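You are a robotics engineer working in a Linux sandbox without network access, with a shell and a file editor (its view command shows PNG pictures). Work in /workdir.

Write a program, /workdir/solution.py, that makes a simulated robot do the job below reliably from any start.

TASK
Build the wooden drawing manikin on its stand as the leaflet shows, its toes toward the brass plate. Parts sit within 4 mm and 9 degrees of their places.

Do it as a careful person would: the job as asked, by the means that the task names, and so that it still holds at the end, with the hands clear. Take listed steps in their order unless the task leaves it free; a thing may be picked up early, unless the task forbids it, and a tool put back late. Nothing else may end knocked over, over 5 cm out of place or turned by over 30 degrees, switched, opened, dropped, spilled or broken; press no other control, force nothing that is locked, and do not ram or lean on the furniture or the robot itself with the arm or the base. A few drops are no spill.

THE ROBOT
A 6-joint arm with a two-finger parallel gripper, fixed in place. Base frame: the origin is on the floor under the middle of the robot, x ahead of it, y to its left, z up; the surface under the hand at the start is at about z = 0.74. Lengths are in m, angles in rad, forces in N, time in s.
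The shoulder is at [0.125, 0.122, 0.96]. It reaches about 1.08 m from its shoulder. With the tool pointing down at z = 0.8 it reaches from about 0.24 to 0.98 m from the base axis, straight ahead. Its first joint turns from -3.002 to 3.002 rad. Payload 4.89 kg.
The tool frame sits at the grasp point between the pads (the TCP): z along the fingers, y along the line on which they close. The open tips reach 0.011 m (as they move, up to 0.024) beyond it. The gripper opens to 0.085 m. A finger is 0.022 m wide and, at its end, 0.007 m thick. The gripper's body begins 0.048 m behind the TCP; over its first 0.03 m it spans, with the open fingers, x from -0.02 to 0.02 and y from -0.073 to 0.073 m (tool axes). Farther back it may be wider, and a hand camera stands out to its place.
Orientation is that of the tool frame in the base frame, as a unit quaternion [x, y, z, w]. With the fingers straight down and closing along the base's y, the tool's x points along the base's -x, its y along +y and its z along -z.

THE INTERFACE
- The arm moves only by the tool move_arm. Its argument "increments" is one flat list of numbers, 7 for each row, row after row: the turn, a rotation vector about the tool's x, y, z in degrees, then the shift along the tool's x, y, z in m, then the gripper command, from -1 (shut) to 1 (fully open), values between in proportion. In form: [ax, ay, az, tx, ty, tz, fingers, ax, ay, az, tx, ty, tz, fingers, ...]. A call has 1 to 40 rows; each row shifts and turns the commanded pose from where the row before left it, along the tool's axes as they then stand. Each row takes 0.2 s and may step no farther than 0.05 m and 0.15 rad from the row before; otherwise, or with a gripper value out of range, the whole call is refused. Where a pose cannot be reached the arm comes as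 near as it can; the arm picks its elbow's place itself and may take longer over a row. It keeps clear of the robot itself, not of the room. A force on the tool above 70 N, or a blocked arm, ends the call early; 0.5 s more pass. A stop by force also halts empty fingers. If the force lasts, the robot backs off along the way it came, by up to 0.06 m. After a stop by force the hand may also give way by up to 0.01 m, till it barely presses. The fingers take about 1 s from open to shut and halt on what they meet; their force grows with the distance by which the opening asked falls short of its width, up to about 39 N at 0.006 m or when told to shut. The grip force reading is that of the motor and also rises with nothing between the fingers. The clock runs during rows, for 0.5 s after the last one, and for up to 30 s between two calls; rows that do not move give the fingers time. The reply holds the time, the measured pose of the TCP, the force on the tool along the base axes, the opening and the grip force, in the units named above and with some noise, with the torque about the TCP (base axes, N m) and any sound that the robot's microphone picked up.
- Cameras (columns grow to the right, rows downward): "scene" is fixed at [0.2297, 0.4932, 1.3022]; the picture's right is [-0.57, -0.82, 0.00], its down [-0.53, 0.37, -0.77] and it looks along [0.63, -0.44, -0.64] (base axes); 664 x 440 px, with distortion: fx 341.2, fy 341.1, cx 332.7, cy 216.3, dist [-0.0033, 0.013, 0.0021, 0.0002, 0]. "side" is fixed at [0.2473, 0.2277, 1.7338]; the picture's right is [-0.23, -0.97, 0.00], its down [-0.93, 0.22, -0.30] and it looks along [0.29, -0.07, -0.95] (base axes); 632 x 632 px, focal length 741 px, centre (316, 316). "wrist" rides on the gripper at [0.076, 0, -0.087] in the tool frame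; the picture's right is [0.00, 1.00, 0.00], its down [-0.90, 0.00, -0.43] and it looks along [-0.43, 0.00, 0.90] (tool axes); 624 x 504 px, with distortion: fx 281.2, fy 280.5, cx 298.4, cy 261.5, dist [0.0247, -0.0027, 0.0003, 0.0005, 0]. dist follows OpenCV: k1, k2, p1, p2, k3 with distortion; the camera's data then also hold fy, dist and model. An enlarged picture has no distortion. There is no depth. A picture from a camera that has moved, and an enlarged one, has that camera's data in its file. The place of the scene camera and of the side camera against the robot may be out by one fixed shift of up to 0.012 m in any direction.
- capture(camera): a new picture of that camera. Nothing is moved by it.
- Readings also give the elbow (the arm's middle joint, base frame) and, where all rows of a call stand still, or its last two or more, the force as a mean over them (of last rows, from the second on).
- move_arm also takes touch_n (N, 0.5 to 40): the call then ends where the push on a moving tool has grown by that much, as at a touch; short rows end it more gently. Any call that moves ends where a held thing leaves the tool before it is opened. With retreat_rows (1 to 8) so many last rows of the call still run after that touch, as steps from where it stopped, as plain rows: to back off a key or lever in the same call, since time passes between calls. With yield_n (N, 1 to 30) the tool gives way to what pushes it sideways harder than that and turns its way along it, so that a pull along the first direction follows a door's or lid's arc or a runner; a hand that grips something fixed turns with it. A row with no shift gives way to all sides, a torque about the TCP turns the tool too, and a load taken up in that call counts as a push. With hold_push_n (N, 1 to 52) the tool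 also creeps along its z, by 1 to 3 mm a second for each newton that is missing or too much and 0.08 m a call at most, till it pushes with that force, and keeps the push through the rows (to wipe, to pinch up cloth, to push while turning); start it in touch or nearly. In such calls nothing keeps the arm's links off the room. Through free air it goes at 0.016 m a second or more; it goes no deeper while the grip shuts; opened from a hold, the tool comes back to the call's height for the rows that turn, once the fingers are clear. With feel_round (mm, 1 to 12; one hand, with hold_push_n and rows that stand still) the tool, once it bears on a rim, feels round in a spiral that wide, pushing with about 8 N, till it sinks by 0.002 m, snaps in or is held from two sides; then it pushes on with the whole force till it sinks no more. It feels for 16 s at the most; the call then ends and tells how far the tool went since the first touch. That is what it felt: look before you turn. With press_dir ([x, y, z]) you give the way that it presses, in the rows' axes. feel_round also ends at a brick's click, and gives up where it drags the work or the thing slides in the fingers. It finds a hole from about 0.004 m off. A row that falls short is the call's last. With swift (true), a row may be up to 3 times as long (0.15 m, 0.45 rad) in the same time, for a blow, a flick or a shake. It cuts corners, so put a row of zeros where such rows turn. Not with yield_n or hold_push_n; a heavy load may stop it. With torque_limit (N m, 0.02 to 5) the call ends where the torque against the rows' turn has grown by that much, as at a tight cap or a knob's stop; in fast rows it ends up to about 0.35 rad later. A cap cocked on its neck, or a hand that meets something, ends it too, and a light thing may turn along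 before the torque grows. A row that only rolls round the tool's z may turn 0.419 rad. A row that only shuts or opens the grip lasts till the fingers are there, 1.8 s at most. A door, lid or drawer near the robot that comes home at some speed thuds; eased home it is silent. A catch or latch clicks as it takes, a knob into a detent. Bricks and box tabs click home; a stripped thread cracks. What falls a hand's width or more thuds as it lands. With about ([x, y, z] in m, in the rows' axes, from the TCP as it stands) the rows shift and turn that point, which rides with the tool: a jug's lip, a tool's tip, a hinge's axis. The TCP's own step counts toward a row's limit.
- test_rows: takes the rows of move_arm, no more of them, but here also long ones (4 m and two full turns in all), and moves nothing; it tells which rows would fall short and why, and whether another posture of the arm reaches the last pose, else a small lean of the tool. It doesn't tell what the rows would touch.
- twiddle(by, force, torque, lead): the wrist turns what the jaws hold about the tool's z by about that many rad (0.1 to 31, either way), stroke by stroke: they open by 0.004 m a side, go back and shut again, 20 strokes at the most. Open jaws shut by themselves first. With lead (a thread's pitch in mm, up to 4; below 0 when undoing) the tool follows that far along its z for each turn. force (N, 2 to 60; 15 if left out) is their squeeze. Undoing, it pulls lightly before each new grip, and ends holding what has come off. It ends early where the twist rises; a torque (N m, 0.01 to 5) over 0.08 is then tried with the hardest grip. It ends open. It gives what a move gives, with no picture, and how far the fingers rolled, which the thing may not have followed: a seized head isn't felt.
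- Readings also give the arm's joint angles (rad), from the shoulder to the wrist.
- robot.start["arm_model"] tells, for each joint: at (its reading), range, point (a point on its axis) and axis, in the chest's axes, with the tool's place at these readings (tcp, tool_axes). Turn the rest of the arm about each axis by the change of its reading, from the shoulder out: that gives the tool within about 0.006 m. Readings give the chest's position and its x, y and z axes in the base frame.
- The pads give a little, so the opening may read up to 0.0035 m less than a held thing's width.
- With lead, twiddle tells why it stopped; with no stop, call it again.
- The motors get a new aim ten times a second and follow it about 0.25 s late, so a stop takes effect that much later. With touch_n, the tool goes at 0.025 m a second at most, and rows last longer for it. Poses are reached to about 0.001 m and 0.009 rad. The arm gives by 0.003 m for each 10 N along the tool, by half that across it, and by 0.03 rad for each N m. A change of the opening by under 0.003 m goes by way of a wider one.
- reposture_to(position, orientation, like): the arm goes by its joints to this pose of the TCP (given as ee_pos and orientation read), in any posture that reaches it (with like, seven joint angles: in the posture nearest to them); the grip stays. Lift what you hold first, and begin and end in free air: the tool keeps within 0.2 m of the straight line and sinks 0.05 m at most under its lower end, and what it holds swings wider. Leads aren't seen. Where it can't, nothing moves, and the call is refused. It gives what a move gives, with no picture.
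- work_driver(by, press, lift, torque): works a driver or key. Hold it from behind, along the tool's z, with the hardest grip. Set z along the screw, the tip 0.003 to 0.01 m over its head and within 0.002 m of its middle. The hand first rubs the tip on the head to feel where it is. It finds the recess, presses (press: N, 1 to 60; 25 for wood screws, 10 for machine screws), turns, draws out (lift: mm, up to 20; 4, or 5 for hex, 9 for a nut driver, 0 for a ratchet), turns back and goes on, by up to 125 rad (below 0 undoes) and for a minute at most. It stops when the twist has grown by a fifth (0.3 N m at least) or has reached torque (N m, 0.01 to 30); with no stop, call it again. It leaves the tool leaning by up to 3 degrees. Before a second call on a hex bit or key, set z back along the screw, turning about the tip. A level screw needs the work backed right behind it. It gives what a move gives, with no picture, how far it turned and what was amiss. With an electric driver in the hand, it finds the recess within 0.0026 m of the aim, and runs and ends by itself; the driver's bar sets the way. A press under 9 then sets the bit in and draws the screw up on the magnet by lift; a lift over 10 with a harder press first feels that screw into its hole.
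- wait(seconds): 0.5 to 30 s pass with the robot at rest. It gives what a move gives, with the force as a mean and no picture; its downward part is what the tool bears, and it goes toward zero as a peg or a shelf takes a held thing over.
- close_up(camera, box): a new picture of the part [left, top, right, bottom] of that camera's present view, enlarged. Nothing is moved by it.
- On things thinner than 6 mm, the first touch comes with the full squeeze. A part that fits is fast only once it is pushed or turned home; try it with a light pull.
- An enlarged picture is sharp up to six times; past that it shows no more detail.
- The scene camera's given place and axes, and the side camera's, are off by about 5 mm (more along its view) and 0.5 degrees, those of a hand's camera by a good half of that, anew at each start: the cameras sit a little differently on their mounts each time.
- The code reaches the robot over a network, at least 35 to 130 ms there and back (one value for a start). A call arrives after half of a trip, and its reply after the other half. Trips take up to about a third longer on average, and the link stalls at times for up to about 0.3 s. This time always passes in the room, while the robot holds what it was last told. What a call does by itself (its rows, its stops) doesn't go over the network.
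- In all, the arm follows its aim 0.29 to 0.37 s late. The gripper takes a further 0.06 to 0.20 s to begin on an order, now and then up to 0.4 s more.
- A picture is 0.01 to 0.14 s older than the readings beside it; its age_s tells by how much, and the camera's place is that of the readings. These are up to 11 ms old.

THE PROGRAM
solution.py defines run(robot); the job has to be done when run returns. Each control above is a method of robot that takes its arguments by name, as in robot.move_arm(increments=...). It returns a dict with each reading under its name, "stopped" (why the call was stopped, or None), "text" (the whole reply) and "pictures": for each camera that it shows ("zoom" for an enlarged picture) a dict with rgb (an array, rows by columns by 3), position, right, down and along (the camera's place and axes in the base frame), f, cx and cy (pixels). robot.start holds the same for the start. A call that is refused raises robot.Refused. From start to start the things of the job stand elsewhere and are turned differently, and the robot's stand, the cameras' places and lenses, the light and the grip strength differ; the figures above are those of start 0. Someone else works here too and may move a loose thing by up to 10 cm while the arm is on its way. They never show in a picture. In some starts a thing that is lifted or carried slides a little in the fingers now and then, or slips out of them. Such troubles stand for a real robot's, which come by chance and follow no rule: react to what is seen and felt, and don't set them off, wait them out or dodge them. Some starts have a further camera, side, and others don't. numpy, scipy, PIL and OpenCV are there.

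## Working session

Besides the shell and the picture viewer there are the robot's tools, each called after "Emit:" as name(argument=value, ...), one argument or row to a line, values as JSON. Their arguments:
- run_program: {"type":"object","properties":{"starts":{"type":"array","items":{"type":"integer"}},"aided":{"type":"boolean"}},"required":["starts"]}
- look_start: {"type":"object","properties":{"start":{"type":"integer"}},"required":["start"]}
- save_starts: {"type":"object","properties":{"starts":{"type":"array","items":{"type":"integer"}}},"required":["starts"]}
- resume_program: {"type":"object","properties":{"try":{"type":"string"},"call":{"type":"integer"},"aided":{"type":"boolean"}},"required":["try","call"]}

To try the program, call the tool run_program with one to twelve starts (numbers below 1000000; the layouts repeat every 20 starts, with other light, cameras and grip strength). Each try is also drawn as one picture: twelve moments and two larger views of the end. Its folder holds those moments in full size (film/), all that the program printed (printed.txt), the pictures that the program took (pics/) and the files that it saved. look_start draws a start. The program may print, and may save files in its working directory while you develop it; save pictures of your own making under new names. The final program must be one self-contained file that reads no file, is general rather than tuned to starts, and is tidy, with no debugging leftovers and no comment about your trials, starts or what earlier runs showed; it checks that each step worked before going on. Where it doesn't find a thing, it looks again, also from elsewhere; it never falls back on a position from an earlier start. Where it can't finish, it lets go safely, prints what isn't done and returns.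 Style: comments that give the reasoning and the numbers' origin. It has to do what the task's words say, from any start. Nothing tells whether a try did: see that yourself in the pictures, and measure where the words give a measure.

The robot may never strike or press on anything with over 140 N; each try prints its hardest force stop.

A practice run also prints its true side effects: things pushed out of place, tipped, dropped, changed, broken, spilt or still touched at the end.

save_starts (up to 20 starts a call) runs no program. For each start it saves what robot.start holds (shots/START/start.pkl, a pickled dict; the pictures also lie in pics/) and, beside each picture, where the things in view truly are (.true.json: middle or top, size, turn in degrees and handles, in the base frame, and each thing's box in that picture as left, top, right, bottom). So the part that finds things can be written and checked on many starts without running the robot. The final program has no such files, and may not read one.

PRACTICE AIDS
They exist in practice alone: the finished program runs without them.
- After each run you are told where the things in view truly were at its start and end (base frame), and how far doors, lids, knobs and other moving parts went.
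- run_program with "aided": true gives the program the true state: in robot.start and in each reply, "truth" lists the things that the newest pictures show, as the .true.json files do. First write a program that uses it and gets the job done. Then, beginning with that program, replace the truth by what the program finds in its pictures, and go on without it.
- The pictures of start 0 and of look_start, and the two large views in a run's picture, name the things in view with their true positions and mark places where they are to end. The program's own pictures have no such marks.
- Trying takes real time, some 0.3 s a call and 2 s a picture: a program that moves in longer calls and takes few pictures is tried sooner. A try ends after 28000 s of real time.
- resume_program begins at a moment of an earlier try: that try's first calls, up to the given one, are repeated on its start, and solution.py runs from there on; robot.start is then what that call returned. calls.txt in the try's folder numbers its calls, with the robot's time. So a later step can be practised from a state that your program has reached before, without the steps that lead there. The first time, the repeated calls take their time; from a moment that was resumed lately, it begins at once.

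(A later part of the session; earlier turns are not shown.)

```bash
cd /workdir; cat src/h_look.py
```

```text
# ---------------------------------------------------------------- looking round

SURVEY_HEIGHT = 1130   # of the TCP: the fingertips then pass 100 mm over the leaflet, the tallest thing on the table
KIT = ["foot", "shin", "thigh", "upper arm", "forearm"] * 2 + ["pelvis", "waist ball", "chest", "head"]


def bearing_of(point):
    return np.degrees(np.arctan2(point[1], point[0]))


class Lookout:
    """Moves the hand's camera about and keeps the room's record of where things are."""

    def __init__(self, robot):
        self.arm = Arm(robot)
        self.room = Room(self.arm.kin)
        self.load = None
        self.missing = list(KIT)   # the kinds of the parts whose place is not known

    @property
    def loose(self):
        return [thing for thing in self.room.things if thing.kind in KIT and thing not in self.room.built
                and not (self.load and thing is self.load.thing)]

    def forget(self, thing):
        self.room.things.remove(thing)
        self.missing.append(thing.kind)

    # ------------------------------------------------------------ pictures

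    def way_to(self, goal, opening=None):
        """The best way to goal that the robot itself agrees to, as Room.routes gives them; or None."""
        arm, room = self.arm, self.room
        ways = room.carries(arm.aim, goal, self.load) if self.load else room.routes(arm.aim, goal, (arm.gap, opening or arm.gap))
        return next((way for way in itertools.islice(ways, 6) if arm.allows(way[0] + way[1])), None)

    def view_from(self, point, choices, ray=(0, 0, 1)):
        """Go to the first free place of choices (distance, azimuth, tilt) that has point on that ray of the camera."""
        arm, room = self.arm, self.room
        for distance, azimuth, tilt in choices:
            turn = pointing(azimuth, tilt)
            goal = shift(*point - moved(turn @ arm.mount, unit(ray) * distance)) @ turn
            lower = shift(0, 0, -20) @ goal
            if room.keeps_off(lower, arm.gap) and room.passable(lower, arm.gap, self.load) \
                    and room.clearance(goal, arm.gap, self.load) > 25 and (way := self.way_to(goal)):
                arm.travel(way[0] + way[1])
                return True
        return False

    def zoom(self, points):
        """A picture that these points just fill, enlarged at most the six times that stay sharp."""
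        lens = self.arm.lens
        size = np.array(lens["rgb"].shape[1::-1])
        local = moved(inverse(self.arm.pose @ self.arm.mount), points)
        at = lens["f"] * local[:, :2] / np.maximum(local[:, 2:], 10) + [lens["cx"], lens["cy"]]
        low, high = np.clip(at.min(0), 0, size), np.clip(at.max(0), 0, size)
        half = size / 2 * np.clip(((high - low + 24) / size).max(), 1 / 6, 1)
        middle = np.clip((low + high) / 2, half, size - half)
        return self.arm.picture(tuple(np.round(np.r_[middle - half, middle + half])))

    def tiles(self):
        """The upper three fifths of the picture, which the fingers leave free, in two halves that overlap."""
        height, width = self.arm.lens["rgb"].shape[:2]
        return [self.arm.picture((left * width, 0, (left + 0.6) * width, 0.6 * height)) for left in (0, 0.4)]

    def fit(self, things, views, freedom, doubt, pivot=None, **more):
        if self.load and self.load.thing not in things:
            self.load.thing.pose = views[0].tool @ self.load.grip
        others = [thing for thing in self.room.things if thing not in things]
        pivot = upright(things[0].pose[:3, 3], 0) if pivot is None else pivot
        return Fit(things, others, views, self.arm.mount, pivot, freedom, doubt, **more)

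    def refit(self, thing, views, doubt):
        """Fit a part that lies loose. One on its side may have rolled or may lean on something."""
        tipping = (0.05, 0, 0) if lean_of(thing.pose) < 5 else (0.3, 4, 4)
        return self.fit([thing], views, (doubt, doubt, *tipping, 6), doubt,
                        upright(moved(thing.pose, thing.shape.mass_centre), 0))

    # ------------------------------------------------------------ the stand and what stands round it

    def sweep(self):
        """Pictures from high up across what lies ahead of the robot; if more are asked for, to the sides too."""
        arm = self.arm
        arm.go(shift(0, 0, SURVEY_HEIGHT - arm.aim[2, 3]) @ arm.aim, 40)
        ahead = [(15, 180, 0), (15, 180, 35), (-17, 180, 35), (-17, 180, 0), (-50, 180, 0), (-50, 180, 35)]
        aside = [(-45, 130, 15), (-30, 180, -15), (-15, 130, 20), (-15, 230, 20), (0, 180, -15), (15, 230, 15)]
        for stops in (ahead[::1 if bearing_of(arm.aim[:3, 3]) > -17 else -1], aside):
            views = []
            for bearing, azimuth, tilt in stops:
                way = arm.kin.swing(arm.aim, about("z", bearing) @ shift(540, 0, SURVEY_HEIGHT) @ pointing(azimuth, tilt), 45)
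                if way:
                    arm.travel(way)
                    views.append(arm.picture())
            yield views

    def find_scene(self):
        """The stand, the leaflet and, if it shows, the rack: roughly, but enough to keep clear of them."""
        arm, room, views = self.arm, self.room, []
        for more in self.sweep():
            views += more
            middle = spot_stand(views, arm.mount, room.table)
            if middle is None:
                continue
            foot = np.r_[middle[:2], room.table]
            leaflet, width = spot_leaflet(views, arm.mount, foot)
            if width < 340:   # its print is 380 mm wide, so a part of it was out of the pictures
                facing = bearing_of(foot if leaflet is None else moved(leaflet, (0, 75, 0)))
                for turn in (-10, 10):
                    way = arm.kin.swing(arm.aim, about("z", facing + turn) @ shift(540, 0, SURVEY_HEIGHT)
                                        @ pointing(180 - 1.5 * turn, 35), 45)
                    if way and abs(facing + 17) < 50:
                        arm.travel(way)
                        views.append(arm.picture())
                leaflet, width = spot_leaflet(views, arm.mount, foot)
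            if leaflet is not None:
                break
        else:
            raise Hopeless("the stand and its leaflet are not to be seen")
        arm.cast = table_colour(views, arm.mount, foot)
        views = [view.without(arm.cast) for view in views]
        room.stand, room.leaflet = Thing("stand", stand_pose(views, arm.mount, middle, room.table)), Thing("leaflet", leaflet)
        room.things += [room.stand, room.leaflet]
        self.room.built = [room.stand]
        self.note_rack(views)

    def note_rack(self, views):
        """Put the rack on record if it shows. If it has been shifted, so have the parts on it."""
        room = self.room
        poses = [pose for view in views if (pose := spot_rack(view, view.tool @ self.arm.mount, room.table)) is not None]
        if not poses or room.rack and apart(poses[0], room.rack.pose)[0] < 15:
            return
        for thing in self.loose if room.rack else []:
            if self.ground_at(thing.middle) == room.table + 12:
                self.forget(thing)
        if room.rack:
            room.things.remove(room.rack)
        room.rack = Thing("rack", poses[0])
        room.things.append(room.rack)

    def view_stand(self):
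        """Pictures of the stand from all round: steep and flat in turn, and high and low in the picture."""
        stand, views = self.room.stand, []
        for turn, tilt, row in ((60, 25, 0), (120, -10, 0.15), (180, 45, -0.4), (240, -10, 0), (300, 35, -0.3)):
            choices = [(distance, bearing_of(stand.middle) + turn, lean)
                       for distance in range(240, 500, 30) for lean in (tilt, tilt - 15)]
            if self.view_from(moved(stand.pose, (0, 0, 40)), choices, (0, -0.35 if self.load else row, 1)):
                views += [self.zoom(moved(stand.pose, stand.shape.pieces[0].points)), self.arm.picture()]
        return views

    def move_built(self, change):
        for thing in self.room.built:
            thing.pose = change @ thing.pose

    def respot_stand(self, views):
        """Put the stand's rough pose on record, if it shows in these views."""
        arm, room = self.arm, self.room
        middle = spot_stand(views, arm.mount, room.table)
        if middle is not None:
            self.move_built(stand_pose(views, arm.mount, middle, room.table) @ inverse(room.stand.pose))
        return middle is not None

    def measure_stand(self, calibrate=False):
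        """The stand's exact pose from all round. With calibrate, also the table's height and the camera's true mount."""
        arm, room = self.arm, self.room
        for turn in (180, 130, 230, 180):
            choices = [(distance, bearing_of(room.stand.middle) + turn, 15) for distance in (560, 520, 480)]
            if self.view_from(room.stand.pose[:3, 3], choices, (0, -0.35, 1)):
                self.respot_stand([arm.picture()])
            views = self.view_stand()
            if len(views) < 6 or not self.respot_stand(views):
                continue
            fit = self.fit(room.built, views, (6, 6, 1 if calibrate else 0.01, 0, 0, 6), 8,
                           mount_freedom=(4, 0.4) if calibrate else (0, 0))
            # If the stand was shifted between two views, some of them disagree with the rest.
            if fit.match > 0.6 and fit.worst > 0.45:
                self.move_built(fit.change)
                arm.mount, room.table = fit.mount, room.stand.pose[2, 3]
                return
        raise Hopeless("the stand is not to be found")

    def stand_has_moved(self):
        """Whether the stand is no longer where it was, by what shows of it from here. If so, find it again."""
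        room = self.room
        fit = self.fit(room.built, [self.arm.picture()], (3, 3, 0.05, 0, 0, 2), 3)
        distance, angle = apart(room.stand.pose, fit.change @ room.stand.pose)
        # One slanting view of a part of it may be off by 5 mm or 2 degrees.
        if fit.points < 40 or fit.match > 0.45 and distance < 5.5 and angle < 3.5:
            return False
        self.measure_stand()
        return True

    # ------------------------------------------------------------ loose parts

    def spots(self):
        """Places that cover the strip of table before the leaflet; a scan takes in about 600 x 350 mm."""
        room = self.room
        x = moved(inverse(room.leaflet.pose), room.stand.middle)[0]
        return [moved(room.leaflet.pose, (x + along, -out, 0)) for out, alongs in
                ((220, (-250, 20, 290)), (360, (250, -30, -300)), (80, (-350, -50, 250)), (250, (480, -550)))
                for along in alongs]

    def look_down_on(self, spot, turn=0):
        """From about 450 mm over the spot, with the spot amid the free part of the picture."""
        facing = yaw_of(self.room.leaflet.pose) - 90 + turn
        choices = [(distance, azimuth, tilt) for tilt in (0, 12, 25) for distance in (480, 430)
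                   for azimuth in (facing, bearing_of(spot) + 180 + turn)]
        return self.view_from(np.r_[spot[:2], self.room.table], choices, (0, -0.35, 1))

    def patches(self, view):
        """The patches of wood that nothing known accounts for."""
        room, camera = self.room, view.tool @ self.arm.mount
        known = [(piece, pose) for piece, pose in posed(room.things) if piece.colour != "blue"
                 and piece is not room.stand.shape.pieces[0]]
        zoom = view.f / (camera[2, 3] - room.table)
        margin = cv2.getStructuringElement(cv2.MORPH_ELLIPSE, (int(2 * zoom) * 2 + 1,) * 2)
        covered = cv2.dilate(silhouette(view, camera, known) | hidden(view, camera, []), margin)
        stand = cv2.dilate(silhouette(view, camera, posed([room.stand])), margin, iterations=2)
        found = []
        wood = wood_mask(view, zoom, stand) & ~covered
        for contour in cv2.findContours(wood, cv2.RETR_EXTERNAL, cv2.CHAIN_APPROX_NONE)[0]:
            if contour.min() > 1 and np.all(contour.max(0) < view.size - 2) and cv2.contourArea(contour) > 40:
                mask = cv2.drawContours(np.zeros_like(covered), [contour], -1, 1, cv2.FILLED) & ~covered
                found.append(Patch(view, camera, mask, covered, room.table + 25))
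        # From a forearm seen end on, 15 mm across, to the chest seen flat; and not behind the leaflet's foot.
        return [patch for patch in found if 110 < patch.area < 5000
                and moved(inverse(room.leaflet.pose), patch.place)[1] < 200]

    def patch_at(self, view, place, within):
        near = [patch for patch in self.patches(view) if np.linalg.norm((patch.place - place)[:2]) < within]
        return max(near, key=lambda patch: patch.area, default=None)

    def ground_at(self, place):
        """The height of what a part at this place lies on: rack, stand or table."""
        room = self.room
        if np.all(abs(moved(inverse(room.rack.pose), place)[:2]) < (90, 60)):
            return room.table + 12
        return room.table + 20 * (np.linalg.norm((place - moved(room.stand.pose, (0, -6, 0)))[:2]) < 68)

    def flat_part(self, things, patch, views):
        """Of parts that lie flat, the one that fits best; and how well, from 0 to 1."""
        found = []
        for thing in things:
            fit = self.refit(thing, views, 3)
            thing.pose = fit.change @ thing.pose
            aside = presence(views[-1], views[-1].tool @ self.arm.mount, thing, self.room.things)
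            found.append(((patch.overlap(thing) + fit.match + aside + 0.05 * (lean_of(thing.pose) < 5)) / 3, thing))
        return max(found, key=lambda pair: pair[0], default=(0, None))

    def leaning_part(self, views, place, flat):
        """The missing part that fits the views when it may lie any way, if it does so clearly better than flat."""
        patches = [patch for view in views if (patch := self.patch_at(view, place, 45))]
        if len(patches) < 2:
            return None

        def score(thing, fit):
            return (np.mean([patch.overlap(thing) for patch in patches]) + fit.match) / 2

        best, part = max(0.68, score(flat, self.refit(flat, views, 0.5)) + 0.04 if flat else 0), None
        for thing in [thing for kind in sorted(set(self.missing)) for thing in leaning_guesses(patches, kind)]:
            fit = self.fit([thing], views, (1.5, 1.5, 1.5, 6, 6, 6), 2, upright(thing.middle, 0))
            thing.pose = fit.change @ thing.pose
            if score(thing, fit) > best and thing.corners[:, 2].min() > self.room.table - 3:
                best, part = score(thing, fit), thing
        return part

    def identify(self, view, place):
        """If a missing part fits the patch at this place, seen in view and then from aside, put it on record."""
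        room, patch = self.room, self.patch_at(view, place, 20)
        if not patch or not self.missing:
            return
        ground, few = self.ground_at(patch.place), len(set(self.missing)) <= 3
        things = guesses(patch, sorted(set(self.missing)), ground)
        if not things and not few:
            return
        # From above alone, a foot or a pelvis on its head looks like one that is upright, a thigh like the ball.
        place = np.r_[patch.place[:2], ground + 20]
        views = [view] + self.side_view(place, [view])
        score, part = self.flat_part(things, patch, views)
        part = part if score > 0.73 else None
        if few and score < 0.9:
            part = self.leaning_part(views + self.side_view(place, views), place, part) or part
        if part:
            if part.kind == "forearm" and ground == room.table + 12 and lean_of(part.pose) < 5:
                # Its hand shows its turn only roughly, but it is packed square to the rack.
                part.pose = upright(part.pose[:3, 3], yaw_of(room.rack.pose))
            self.missing.remove(part.kind)
            room.things.append(part)

    def side_view(self, place, earlier):
        """A list of one picture of this place, slanting by 30 degrees from another side than earlier ones; or none."""
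        room, now = self.room, yaw_of(self.arm.aim @ about("x", 180))
        seen_from = np.array([unit((view.tool @ self.arm.mount)[:3, 3] - place) for view in earlier])

        def awkwardness(azimuth):
            way = moved(about("z", azimuth) @ about("y", 30), (0, 0, 1))
            blocked = first_hit(posed(room.things), place + 280 * way, CUBE * 10 - 280 * way)
            in_front = sum(posed(room.things)[i][0].colour in ("steel", "wood", "paper") for i in blocked if i >= 0)
            return abs(wrapped(azimuth - now)) + 300 * np.any(seen_from @ way > 0.9) + 50 * in_front

        azimuths = sorted(now + np.arange(0, 360, 30), key=awkwardness)
        choices = [(distance, azimuth, 18) for some in (azimuths[:6], azimuths) for distance in (280, 360, 440) for azimuth in some]
        return [self.zoom(place + CUBE * (50, 50, 35))] if self.view_from(place, choices, (0, -0.25, 1)) else []

    def scan(self, spot, turn=0):
        """Look down on a spot: strike off the parts that are no longer there, and identify what is new."""
        if not self.look_down_on(spot, turn):
            return
        if self.arm.gap < OPEN - 5:
            self.arm.fingers(OPEN)
        room, views = self.room, self.tiles()
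        self.note_rack(views)
        if room.rack and np.linalg.norm(room.rack.middle - spot) < 150:
            fit = self.fit([room.rack], views, (6, 6, 0.01, 0, 0, 3), 10)
            room.rack.pose = fit.change @ room.rack.pose if fit.match > 0.6 else room.rack.pose
        for view in views:
            for thing in self.loose:
                if presence(view, view.tool @ self.arm.mount, thing, room.things) < 0.5:
                    self.forget(thing)
        places = []
        for view in views if room.rack and self.missing else []:
            for place in [patch.place for patch in self.patches(view)]:
                if np.linalg.norm((place - spot)[:2]) < 330 and all(np.linalg.norm(place - p) > 15 for p in places):
                    places.append(place)
        for view, place in [(self.zoom(place + CUBE * (55, 55, 25)), place) for place in places]:
            self.identify(view, place)

    def search(self, kind, near=None):
        """Look for the missing parts: first near a place, then all over. If one of this kind is not known by
        then, go on from other sides."""
        room = self.room
        for spot in self.spots():
            if not room.rack:
                self.scan(spot)
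        if not room.rack:
            raise Hopeless("the rack is not to be seen")
        if near is None:
            stops = [(room.rack.middle, 0)] + [(spot, 0) for spot in self.spots()[1:]]
        else:
            stops = [(near, 0), (near + (60, 0, 0), 70)] \
                + [(spot, 0) for spot in sorted(self.spots(), key=lambda spot: np.linalg.norm(spot - near))]
        for round_stops in (stops, [(spot + (40, 40, 0), -60) for spot in self.spots()[:9]], stops):
            for spot, turn in round_stops:
                self.scan(spot, turn)
                if not self.missing:
                    return
            if kind in [thing.kind for thing in self.loose]:
                return
            # One part that was taken for another keeps that other from being found, so begin afresh.
            for thing in self.loose if round_stops is not stops else []:
                self.forget(thing)
        raise Hopeless(f"the {kind} is not to be found")
```

```bash
cd /workdir; cat src/i_hand.py src/j_job.py src/z_run.py
```

```text
# ---------------------------------------------------------------- handling parts

SLACK = 9.0   # the fingers open this much wider than a part to go round it or to let it go


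class Handler(Lookout):
    """Chooses grips, and picks parts up, carries them and sets them down."""

    def __init__(self, robot):
        super().__init__(robot)
        self.misses = []   # poses of the tool at which something has failed

    def free_spots(self, room_needed):
        """Places on the table with that much room round them, in among the things and so well inside its edges."""
        room = self.room
        things = [thing for thing in room.things if not (self.load and thing is self.load.thing)]
        corners = [thing.middle for thing in things] + [moved(room.leaflet.pose, (x, -60, 0)) for x in (-200, 0, 200)]
        spots = [a * t + b * (1 - t) for a, b in itertools.combinations(corners, 2) for t in (0.2, 0.35, 0.5, 0.65, 0.8)]
        cloud = np.vstack([moved(thing.pose, thing.shape.cloud[::5])[:, :2] for thing in things])
        free = []
        for spot in sorted(spots, key=lambda spot: np.linalg.norm((spot - room.stand.middle)[:2])):
            if np.linalg.norm(cloud - spot[:2], axis=1).min() > room_needed \
                    and all(np.linalg.norm(other[:2] - spot[:2]) > 50 for other in free):
                free.append(np.r_[spot[:2], room.table])
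        return free

    def resting_places(self, kind, count):
        """Frames on the table, turned every way, in which there is room for a part."""
        return [upright(spot, yaw) for spot in self.free_spots(SHAPES[kind].radius + 30)[:count] for yaw in range(0, 360, 30)]

    # ------------------------------------------------------------ choosing

    def room_cost(self, tool, width, thing, leeway=0):
        """The cost of having the hand at tool, shut on thing and open round it; infinite where it can't be."""
        if lean_of(tool @ about("x", 180)) > 56:
            return np.inf
        there, above = self.room.kin.joints(tool), self.room.kin.joints(along_pads(tool, 70))
        if there is None or above is None:
            return np.inf
        cost = 0
        for rise, gap in ((0, width + SLACK), (0, width), (30, width + SLACK), (70, width + SLACK)):
            cost = max(cost, crowding(self.room.clearance(along_pads(tool, rise), gap, but=thing, going_up=True) + leeway))
            if cost == np.inf:
                return cost
        tried = sum(np.hypot(*(tool - miss)[:2, 3]) < 20 and apart(tool, miss)[1] < 25 for miss in self.misses)
        # Near the ends of their ranges, the elbow and the last joint would leave no room for corrections.
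        return cost + 60 * tried + 200 * max(0, there[2] - 2.55, above[2] - 2.55) + 20 * max(0, abs(above[5]) - 2.6)

    def best_grip(self, thing, ends):
        """The best (cost, grip, end) for taking thing to one of the poses in ends, or None."""
        joints, known, best = self.room.kin.joints, {}, None

        def cost_at(tool, width):
            key = (np.round(tool, 2) + 0.0).tobytes()
            if key not in known:
                known[key] = self.room_cost(tool, width, thing)
            return known[key]

        for grip in sorted(grips(thing, ends[0]), key=lambda grip: grip.cost) if ends else []:
            if best and grip.cost >= best[0]:
                break
            start = thing.pose @ grip.tool
            cost = grip.cost + cost_at(start, grip.width)
            if cost == np.inf or (best and cost >= best[0]):
                continue
            for end in ends:
                total = cost + cost_at(end @ grip.tool, grip.width)
                if total < np.inf:
                    total += np.abs(joints(end @ grip.tool) - joints(start)).max()
                    if best is None or total < best[0]:
                        best = total, grip, end
        return best

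    def best_end(self, ends):
        """The one of ends to which the part, as it lies in the fingers, is best taken; or None.
        The grip is known by now, so 1 mm less of room will do."""
        load, joints = self.load, self.room.kin.joints
        costs = [self.room_cost(end @ inverse(load.grip), load.gap, load.thing, 1) for end in ends]
        costs = [cost + 3 * np.abs(joints(end @ inverse(load.grip)) - self.arm.joints).max()
                 if cost < np.inf else cost for cost, end in zip(costs, ends)]
        return ends[np.argmin(costs)] if min(costs, default=np.inf) < np.inf else None

    def last_grips(self, kind, goal, thing=None):
        """The grips on an upright part that suit the pose goal, as (cost, grip), the best first."""
        found = [(grip.cost + self.room_cost(goal @ grip.tool, grip.width, thing), grip)
                 for grip in grips(Thing(kind, np.eye(4)), goal)]
        return sorted(found, key=lambda pair: pair[0])

    def halfway(self, thing, goal):
        """For a part that can't be taken straight to goal: a (cost, grip, end) that sets it down in the open, as
        near to upright as can be, and so turned that a good grip can take it on from there."""
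        kind, places = thing.kind, self.resting_places(thing.kind, 4)
        for rest in sorted(rests(kind), key=lean_of):
            onward = [(grip.cost, grip) for better in rests(kind) if lean_of(better) < lean_of(rest) - 30
                      for end in landings(kind, better) for grip in grips(Thing(kind, rest), end)]
            onward = sorted(onward or self.last_grips(kind, goal, thing), key=lambda pair: pair[0])[:4]
            suitable = [place for place in places if any(
                self.room_cost(place @ rest @ grip.tool, grip.width, thing) < 10
                for cost, grip in onward if cost < onward[0][0] + 15)]
            plans = [plan for end in landings(kind, rest) if (plan := self.best_grip(thing, [place @ end for place in suitable]))]
            if plans:
                return min(plans, key=lambda plan: plan[0])
        return None

    # ------------------------------------------------------------ picking and carrying

    def load_has_slid(self):
        """Whether the part has slid in the fingers since the last look. If so, put its new grip on record."""
        arm, load = self.arm, self.load
        if arm.gap < load.gap - 6:
            raise Trouble(f"the {load.thing.kind} is no longer held")
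        view = self.zoom((moved(arm.pose @ load.grip, load.thing.shape.corners[::3])[:, None] + CUBE * 5).reshape(-1, 3))
        grip = load.likeness.new_grip(view) if load.likeness else load.grip
        if grip is not None:
            load.grip, load.likeness = grip, Likeness(view, arm.mount, load.thing, grip)
        load.thing.pose = arm.pose @ load.grip
        return grip is not None

    def reach(self, goal_now, opening=None):
        """Go to the pose that goal_now() gives. It is asked anew if the stand is shifted or the load slides."""
        arm, room = self.arm, self.room
        for _ in range(8):
            goal = goal_now()
            if self.load and np.all(np.less(apart(arm.aim, goal), (30, 25))):
                across, inward = [], line(arm.aim, goal, 6)
            elif way := self.way_to(goal, opening):
                across, inward = way
            else:
                self.misses.append(goal)
                if np.allclose(goal_now(), goal):
                    break
                continue
            # The hand stops for a look before it comes near the stand, before it goes in, and at the goal.
            far = len(list(itertools.takewhile(lambda pose: room.keeps_off(pose, arm.gap), across)))
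            for leg in (across[:far], across[far:], inward):
                if leg is inward and opening:
                    arm.fingers(opening)
                if leg:
                    arm.travel(leg)
                    slid = self.load and self.load_has_slid()
                    if not room.keeps_off(goal, arm.gap) and self.stand_has_moved() or slid:
                        break
            else:
                return
        raise NoWay("there is no clear way")

    def over(self, thing, grip):
        """The pose above a grip from which the camera sees the part between the open fingers."""
        tool = thing.pose @ grip.tool
        top = max(thing.corners[:, 2].max() + 15, self.room.table + CARRY_HEIGHT)
        return along_pads(tool, top - hand_bottom(tool, grip.width))

    def take(self, thing, grip):
        """Take hold of a part where it lies."""
        arm = self.arm
        self.reach(lambda: self.over(thing, grip), grip.width + SLACK)
        fit = self.refit(thing, [self.zoom(thing.corners)], 3)
        if fit.match < 0.55:
            raise Lost(thing, "is not where it was")
        thing.pose = fit.change @ thing.pose
        above, tool = self.over(thing, grip), thing.pose @ grip.tool
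        arm.go(above)
        blocked = arm.feel(tool, 6)
        if not blocked:
            arm.fingers(0)
        if blocked or abs(arm.gap - grip.width) > 3:
            arm.fingers(grip.width + SLACK)
            arm.go(above, 10)
            raise Lost(thing, "was not caught between the fingers")
        # The pads centre the part between them and turn it square; along them it stays where it stood.
        x, _, z = (inverse(arm.pose) @ tool)[:3, 3]
        self.load = Load(thing, shift(x, 0, z) @ inverse(grip.tool), arm.gap)
        self.load_has_slid()

    def lift(self, height=16):
        """Slowly, which draws a limb off its 10 mm peg on the rack."""
        self.arm.go(shift(0, 0, height) @ self.arm.aim, 4)

    # ------------------------------------------------------------ setting down

    def let_go(self, end):
        arm, load = self.arm, self.load
        arm.fingers(load.gap + SLACK)
        self.load, load.thing.pose = None, end
        # Up, till the fingertips are past the part and the camera sees all of it.
        arm.go(along_pads(arm.aim, max(35, load.thing.corners[:, 2].max() + 6 - hand_bottom(arm.aim, arm.gap))), 9)

    def set_down(self, ends):
        """Put the part on the table, in the best of the poses in ends."""
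        arm, load, end = self.arm, self.load, None

        def hover():
            nonlocal end
            end = self.best_end(ends)
            if end is None:
                raise NoWay(f"the {load.thing.kind} has slid too far in the fingers")
            return shift(0, 0, 25) @ end @ inverse(load.grip)

        self.reach(hover)
        tool = end @ inverse(load.grip)
        arm.feel(shift(0, 0, -6) @ tool, 2, 2)
        self.let_go(shift(*(arm.pose[:3, 3] - tool[:3, 3]) * (1, 1, 0)) @ end)

    def put_aside(self):
        """Put the part on the table in the most upright way that its grip allows; else just as it hangs.
        If there is no way even to that, put it on what is right below it."""
        arm, thing = self.arm, self.load.thing
        lowest = min(thing.corners[:, 2].min(), hand_bottom(arm.pose, arm.gap) - TIP_CLEARANCE)
        ways = [end for rest in sorted(rests(thing.kind), key=lean_of) for end in landings(thing.kind, rest)]
        places = self.resting_places(thing.kind, 6)
        for way in ways + [shift(*-thing.middle[:2], -lowest) @ thing.pose]:
            ends = [place @ way for place in places]
            if self.best_end(ends) is not None:
                with contextlib.suppress(NoWay):
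                    return self.set_down(ends)
        arm.feel(shift(0, 0, self.room.table - hand_bottom(arm.aim, arm.gap, self.load)) @ arm.aim, 2)
        self.let_go(arm.pose @ self.load.grip)


# ---------------------------------------------------------------- the job

# With how many newtons a part is pushed home: first, and if that isn't enough. The chamfers turn a push into a
# sideways force, and at shoulder height 1 N of that tips the stand; an elbow sinks under even less.
PUSHES = {"foot": (3.5, 7), "shin": (3.5, 7), "thigh": (3.5, 7), "pelvis": (2.5, 5), "waist ball": (2.5, 5),
          "chest": (2.5, 5), "head": (2.5, 5), "upper arm": (2.5,), "forearm": (0.7,)}
# Where the socket is tried, round by round: (along the camera's view, across it). A chamfer catches 1.6 mm of error;
# the arm's own error is new with each move, and the camera is least sure along its view.
PROBES = [[(0, 0)], [(0, 0), (1.6, 0), (-1.6, 0)], [(0, 1.5), (0, -1.5), (3, 0), (-3, 0)]]
# An arm that is let go tips about the rim of its shoulder till the peg holds it.
SAG = shift(10.5, 0, 0) @ about("y", 3.7) @ shift(-10.5, 0, 0)


class Seat:
    """A part's place, on the seats below. plunge is how far above that place its socket meets the peg, pin or rod.

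    The chest has some play on the rod and each arm on its shoulder, so the place of an arm's part is given in
    the frame of the part that carries it; any other in that of the stand.
    """

    def __init__(self, kind, x, z, plunge, below=(), yaw=0):
        self.kind, self.plunge, self.below = kind, plunge, below
        self.pose = upright((x, 0, z), yaw)
        self.carrier = below[0] if kind in ("upper arm", "forearm") else None
        self.sag = SAG if kind == "upper arm" else np.eye(4)
        self.part = None


def seats():
    """In the leaflet's order. Each height is the one below plus that part's own; the rod ends at 233, the pins at 50."""
    feet = [Seat("foot", x, 20, 30) for x in (-16, 16)]
    shins = [Seat("shin", x, 40, 10, [foot]) for x, foot in zip((-16, 16), feet)]
    thighs = [Seat("thigh", x, 98, 10, [shin]) for x, shin in zip((-16, 16), shins)]
    pelvis = Seat("pelvis", 0, 158, 75, thighs)
    ball = Seat("waist ball", 0, 186, 47, [pelvis])
    chest = Seat("chest", 0, 204, 29, [ball])
    head = Seat("head", 0, 261.15, 10, [chest])
    arms = [Seat("upper arm", x, 34.07, 10, [chest], yaw) for x, yaw in ((-42, 180), (42, 0))]
    return feet + shins + thighs + [pelvis, ball, chest, head] + arms + [Seat("forearm", 52, 14.57, 10, [arm]) for arm in arms]


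class Job(Handler):
    def __init__(self, robot):
        super().__init__(robot)
        self.seats = seats()
        self.lost_near = None   # where a part was missed that has not been looked for yet
        self.shaken = False     # whether something may have shifted the stand or knocked a part off it

    def lose(self, thing):
        """Have a part looked for afresh, round where it was."""
        self.lost_near = thing.middle
        self.forget(thing)

    def place_of(self, seat):
        return (seat.carrier.part if seat.carrier else self.room.stand).pose @ seat.pose

    def ends_of(self, seat):
        return [self.place_of(seat) @ about("z", yaw) for yaw in ALIKE[seat.kind]]

    def nearest_end(self, seat, thing):
        return min(self.ends_of(seat), key=lambda end: apart(end, thing.pose)[1])

    def height_on(self, seat, thing, over=4):
        """How far above its place a part is that has the seat's peg, pin or rod in its socket, or at most over mm
        under it; else None."""
        x, y, z = (inverse(self.place_of(seat)) @ thing.pose)[:3, 3]
        return z if np.hypot(x, y) < 8 and z < seat.plunge + over and lean_of(thing.pose) < 20 else None

    # ------------------------------------------------------------ looking at what is built

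    def follow_play(self, seats, views):
        """Fit the parts on these seats, each with all that it carries, within the play of its socket."""
        for seat in seats:
            parts = [seat.part]
            for other in self.seats:
                if other.part and other.carrier and other.carrier.part in parts:
                    parts.append(other.part)
            play = 0.7 if seat.carrier else 0.4
            fit = self.fit([seat.part], views, (play, play, 0.1, 0.1, 0.1, 3), 4, seat.part.pose)
            for part in parts if fit.match > 0.5 and fit.points > 25 else []:
                part.pose = fit.change @ part.pose

    def measure_carrier(self, seat):
        """From straight above the seat of an arm's part: where the play of chest and upper arm has put it."""
        carriers = [carrier for carrier in (seat.carrier.carrier, seat.carrier) if carrier]
        now = yaw_of(self.arm.aim @ about("x", 180))
        choices = [(distance, now + turn, 0) for distance in (220, 260, 320) for turn in (0, 45, -45, 90, -90, 135, -135, 180)]
        if self.view_from(self.place_of(seat)[:3, 3], choices, (0, -0.42, 1)):
            for carrier in carriers:
                self.follow_play([carrier], [self.zoom(np.vstack([carrier.part.corners + 6, carrier.part.corners - 6]))])

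    def side_views(self, things):
        """For each of these parts on the stand, its pictures from the manikin's left and right."""
        points, views = np.vstack([thing.corners for thing in things]), [[] for _ in things]
        for turn in (-50, 50):
            choices = [(distance, yaw_of(self.room.stand.pose) - 90 + side + turn + more, tilt)
                       for more in (0, 20, -20) for side in (0, 180) for distance in range(280, 500, 40) for tilt in (35, 20)]
            if self.view_from((points.min(0) + points.max(0)) / 2, choices, (0, -0.2, 1)):
                for thing, its_views in zip(things, views):
                    its_views.append(self.zoom((thing.middle + CUBE * (thing.shape.radius + 5) * 0.8)))
        return views

    def find_on(self, seat, thing, views, starts):
        """The pose near its seat in which the views show a part best, fitted from each of starts; or None."""
        play, best = 1.5 if seat.carrier else 0.5, (0.5, None)
        for index, start in enumerate(starts):
            freedom = (2, 2, 3, 5, 5, 6) if index else (play, play, 3, 1, 1, 3)
            thing.pose = start
            fit = self.fit([thing], views, freedom, 3, start)
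            # The first start is the likeliest, so another must fit clearly better.
            if fit.points >= 25 and fit.match - 0.08 * bool(index) > best[0]:
                best = fit.match - 0.08 * bool(index), fit.change @ start
        thing.pose = starts[0] if best[1] is None else best[1]
        return best[1]

    def is_home(self, seat, thing):
        """Within three quarters of the task's 4 mm and 9 degrees, which leaves the rest for the camera's error."""
        off = inverse(self.nearest_end(seat, thing) @ seat.sag) @ thing.pose
        return np.linalg.norm(off[:3, 3]) < 3 and lean_of(off) < 6.5 and (ALIKE[seat.kind] is ROUND or abs(yaw_of(off)) < 6.5)

    def examine(self, seat, thing, views):
        """Tell from side views whether a part is home. One that has stuck sits higher, and may lean."""
        end = self.nearest_end(seat, thing) @ seat.sag
        heights = sorted({0, 5, 10, *range(int(seat.plunge), 10, -5)})
        starts = [end] + [end @ shift(0, 0, height) for height in heights] \
            + [end @ shift(0, 0, 6) @ about(axis, lean) for axis in "xy" for lean in (-10, 10)]
        if self.find_on(seat, thing, views, starts) is None:
            raise Lost(thing, "did not stay on")
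        if not self.is_home(seat, thing):
            raise Trouble(f"the {thing.kind} is not home")

    def check_seat(self, seat, thing):
        """See that the part just let go is home: from where the hand is, and in doubt from two sides."""
        if self.find_on(seat, thing, [self.zoom(thing.corners)], [thing.pose @ seat.sag]) is None \
                or not self.is_home(seat, thing):
            self.examine(seat, thing, self.side_views([thing])[0])
        thing.pose = self.nearest_end(seat, thing) @ seat.sag   # the socket is more exact than the camera
        seat.part = thing
        self.room.built.append(thing)

    def inspect(self):
        """Measure the stand anew and look at the parts that carry nothing: if these are home, so is all below them."""
        self.measure_stand()
        filled = [seat for seat in self.seats if seat.part]
        tops = [seat for seat in filled if not any(seat in other.below for other in filled)]
        for seat in tops:
            if seat.carrier:
                self.measure_carrier(seat)
        for seat, views in zip(tops, self.side_views([seat.part for seat in tops]) if tops else []):
            thing, pose = seat.part, seat.part.pose
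            try:
                self.examine(seat, thing, views)
            except Trouble:
                seat.part = None
                self.room.built.remove(thing)
                raise
            thing.pose = pose
        self.shaken = False

    # ------------------------------------------------------------ fitting a part

    def press(self, seat, end):
        """Lower the part along its seat's axis, giving way to what the chamfers tell. Gives the height that is left."""
        arm, pushes = self.arm, list(PUSHES[seat.kind])

        def height(tool):
            return (inverse(end) @ tool @ self.load.grip)[2, 3]

        for _ in range(10):
            arm.feel(shift(*-end[:3, 2] * (height(arm.aim) + 3)) @ arm.aim, pushes[0], 2)
            if height(arm.pose) < 1.5:
                break
            arm.rest()
            sideways = arm.force * (1, 1, 0)
            if np.linalg.norm(sideways) > 0.7 + 0.15 * abs(arm.force[2]):
                # The arm gives 0.15 mm for each newton; a little more gets it off the chamfer.
                arm.send([shift(*unit(sideways) * min(0.35 + 0.15 * np.linalg.norm(sideways), 1)) @ arm.aim])
            elif len(pushes) > 1:
                pushes.pop(0)
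            else:
                break
        return height(arm.pose)

    def insert(self, seat, end, probes):
        """Try the socket at each of the probes. Tells whether it went on so far that the part can be let go."""
        arm = self.arm
        entry = end @ shift(0, 0, seat.plunge + 2.5) @ inverse(self.load.grip)
        along, across = unit(entry[:3, 0] * (1, 1, 0)), unit(entry[:3, 1] * (1, 1, 0))
        for a, b in probes:
            arm.feel(shift(*along * a + across * b) @ entry, PUSHES[seat.kind][-1])
            self.press(seat, end)
            slid = self.load_has_slid()
            # With 6.5 mm of the peg in its socket it stays on, and mostly drops home by itself.
            if (inverse(end) @ self.load.thing.pose)[2, 3] < seat.plunge - 6.5:
                return True
            arm.go(shift(*end[:3, 2] * (entry[2, 3] - arm.aim[2, 3] + 5 * slid)) @ arm.aim, 4)
            if slid:
                break
        return False

    def place(self, seat):
        """Take the part in the fingers to its seat, and let go of it there."""
        end = None

        def hover():
            """The pose for the last look. A leg passes the rod by under 2 mm, so it keeps 8 mm farther off."""
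            nonlocal end
            end = self.best_end(self.ends_of(seat))
            if end is None:
                raise NoWay(f"the {seat.kind} has slid too far in the fingers")
            out = (end[:3, 3] - self.room.stand.pose[:3, 3]) * (1, 1, 0) / 2 * (seat.carrier is None)
            return shift(*out) @ end @ shift(0, 0, seat.plunge + 15) @ inverse(self.load.grip)

        for probes in PROBES:
            if probes is not PROBES[0] and seat.carrier:
                self.measure_carrier(seat)
            self.reach(hover)
            if self.insert(seat, end, probes):
                return self.let_go(end)
            self.shaken = probes is not PROBES[0]
        raise Trouble(f"the {seat.kind} does not go on")

    def reseat(self, seat):
        """Set a part straight that has stuck on its way down, and push it home. Pulling might lift what is below."""
        arm, load = self.arm, self.load
        end, height = self.nearest_end(seat, load.thing), self.height_on(seat, load.thing) or 0
        arm.follow(line(arm.aim, end @ shift(0, 0, height) @ inverse(load.grip), 1, 2))
        if self.press(seat, end) > seat.plunge - 6.5:
            raise Trouble(f"the {seat.kind} is stuck")
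        self.let_go(end)

    def unload(self, seat):
        """Get the hand empty after a mishap."""
        arm, load, thing = self.arm, self.load, self.load.thing
        arm.rest()
        thing.pose = arm.pose @ load.grip
        height = self.height_on(seat, thing, 40)
        if arm.gap > load.gap - 6:
            if height is not None and height < seat.plunge + 10:
                arm.feel(shift(0, 0, seat.plunge + 15 - height) @ arm.aim, 10)
            self.put_aside()
            return self.lose(thing)
        self.shaken = True
        if height is not None:   # it may have fallen home
            self.let_go(self.nearest_end(seat, thing))
            return self.check_seat(seat, thing)
        self.load = None
        raise Lost(thing, "slipped out of the fingers")

    # ------------------------------------------------------------ the whole of it

    def step(self, seat):
        """Get one part onto the seat, or at least to where it can be taken there."""
        if self.lost_near is not None or seat.kind not in [thing.kind for thing in self.loose]:
            self.search(seat.kind, self.lost_near)
            self.lost_near = None
        if seat.carrier:
            self.measure_carrier(seat)
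        parts = [thing for thing in self.loose if thing.kind == seat.kind]
        stuck = [thing for thing in parts if self.height_on(seat, thing) is not None]
        # One that has fallen over is first stood up on the table: the slanting grip for that holds poorly.
        standing = [thing for thing in parts if lean_of(thing.pose) < 5]
        plans = [(plan, thing) for thing in stuck or standing if (plan := self.best_grip(thing, self.ends_of(seat)))]
        direct = bool(plans)
        plans = plans or [(plan, thing) for thing in parts if (plan := self.halfway(thing, self.place_of(seat)))]
        if not plans:   # make room round it
            near = [thing for thing in self.loose if 0 < np.linalg.norm(thing.middle - parts[0].middle) < 80]
            plans = [(plan, thing) for thing in near if (plan := self.halfway(thing, thing.pose))]
        if not plans:
            raise Lost(parts[0], "can't be gripped as it seems to lie")
        (_, grip, end), thing = min(plans, key=lambda plan: plan[0][0])
        self.take(thing, grip)
        if thing in stuck:
            self.reseat(seat)
        else:
            self.lift()
            if not direct:
                self.set_down([end])
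                return self.lose(thing)
            self.place(seat)
        self.check_seat(seat, thing)
        self.misses = []

    def order_legs(self):
        """Of two parts side by side, that one goes first whose seat would be harder to get at beside the other."""
        for index in (0, 2, 4):
            pair, costs = self.seats[index:index + 2], []
            for seat, other in (pair, pair[::-1]):
                self.room.things.append(Thing(other.kind, self.place_of(other)))
                costs.append(self.last_grips(seat.kind, self.place_of(seat))[0][0])
                self.room.things.pop()
            self.seats[index:index + 2] = pair if costs[0] >= costs[1] else pair[::-1]

    def build(self):
        self.find_scene()
        self.measure_stand(calibrate=True)
        self.search("foot")
        self.order_legs()
        tries = collections.Counter()
        while True:
            seat = next((seat for seat in self.seats if not seat.part), None)
            tries[seat] += 1
            if tries[seat] > 24:
                raise Hopeless("trying again has not helped")
            try:
                if self.load:
                    self.unload(seat)
                elif self.shaken or not seat:
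                    self.inspect()
                    if not seat:
                        return
                else:
                    self.step(seat)
            except Trouble as trouble:
                print(f"Trying again: {trouble}.")
                self.misses.append(self.arm.pose)
                if isinstance(trouble, Lost):
                    self.lose(trouble.thing)

    def give_up(self):
        """Put down what is held, and take the hand clear."""
        if self.load:
            with contextlib.suppress(Trouble):
                self.put_aside()
        if self.room.stand and not self.load:
            self.look_down_on(self.room.stand.middle)


def run(robot):
    job = Job(robot)
    try:
        job.build()
        print("The manikin is built.")
    except (Trouble, Hopeless, robot.Refused) as reason:
        print(f"Stopped: {reason}. Not on the stand:", ", ".join(seat.kind for seat in job.seats if not seat.part) or "nothing")
        with contextlib.suppress(Trouble, Hopeless, robot.Refused):
            job.give_up()
```

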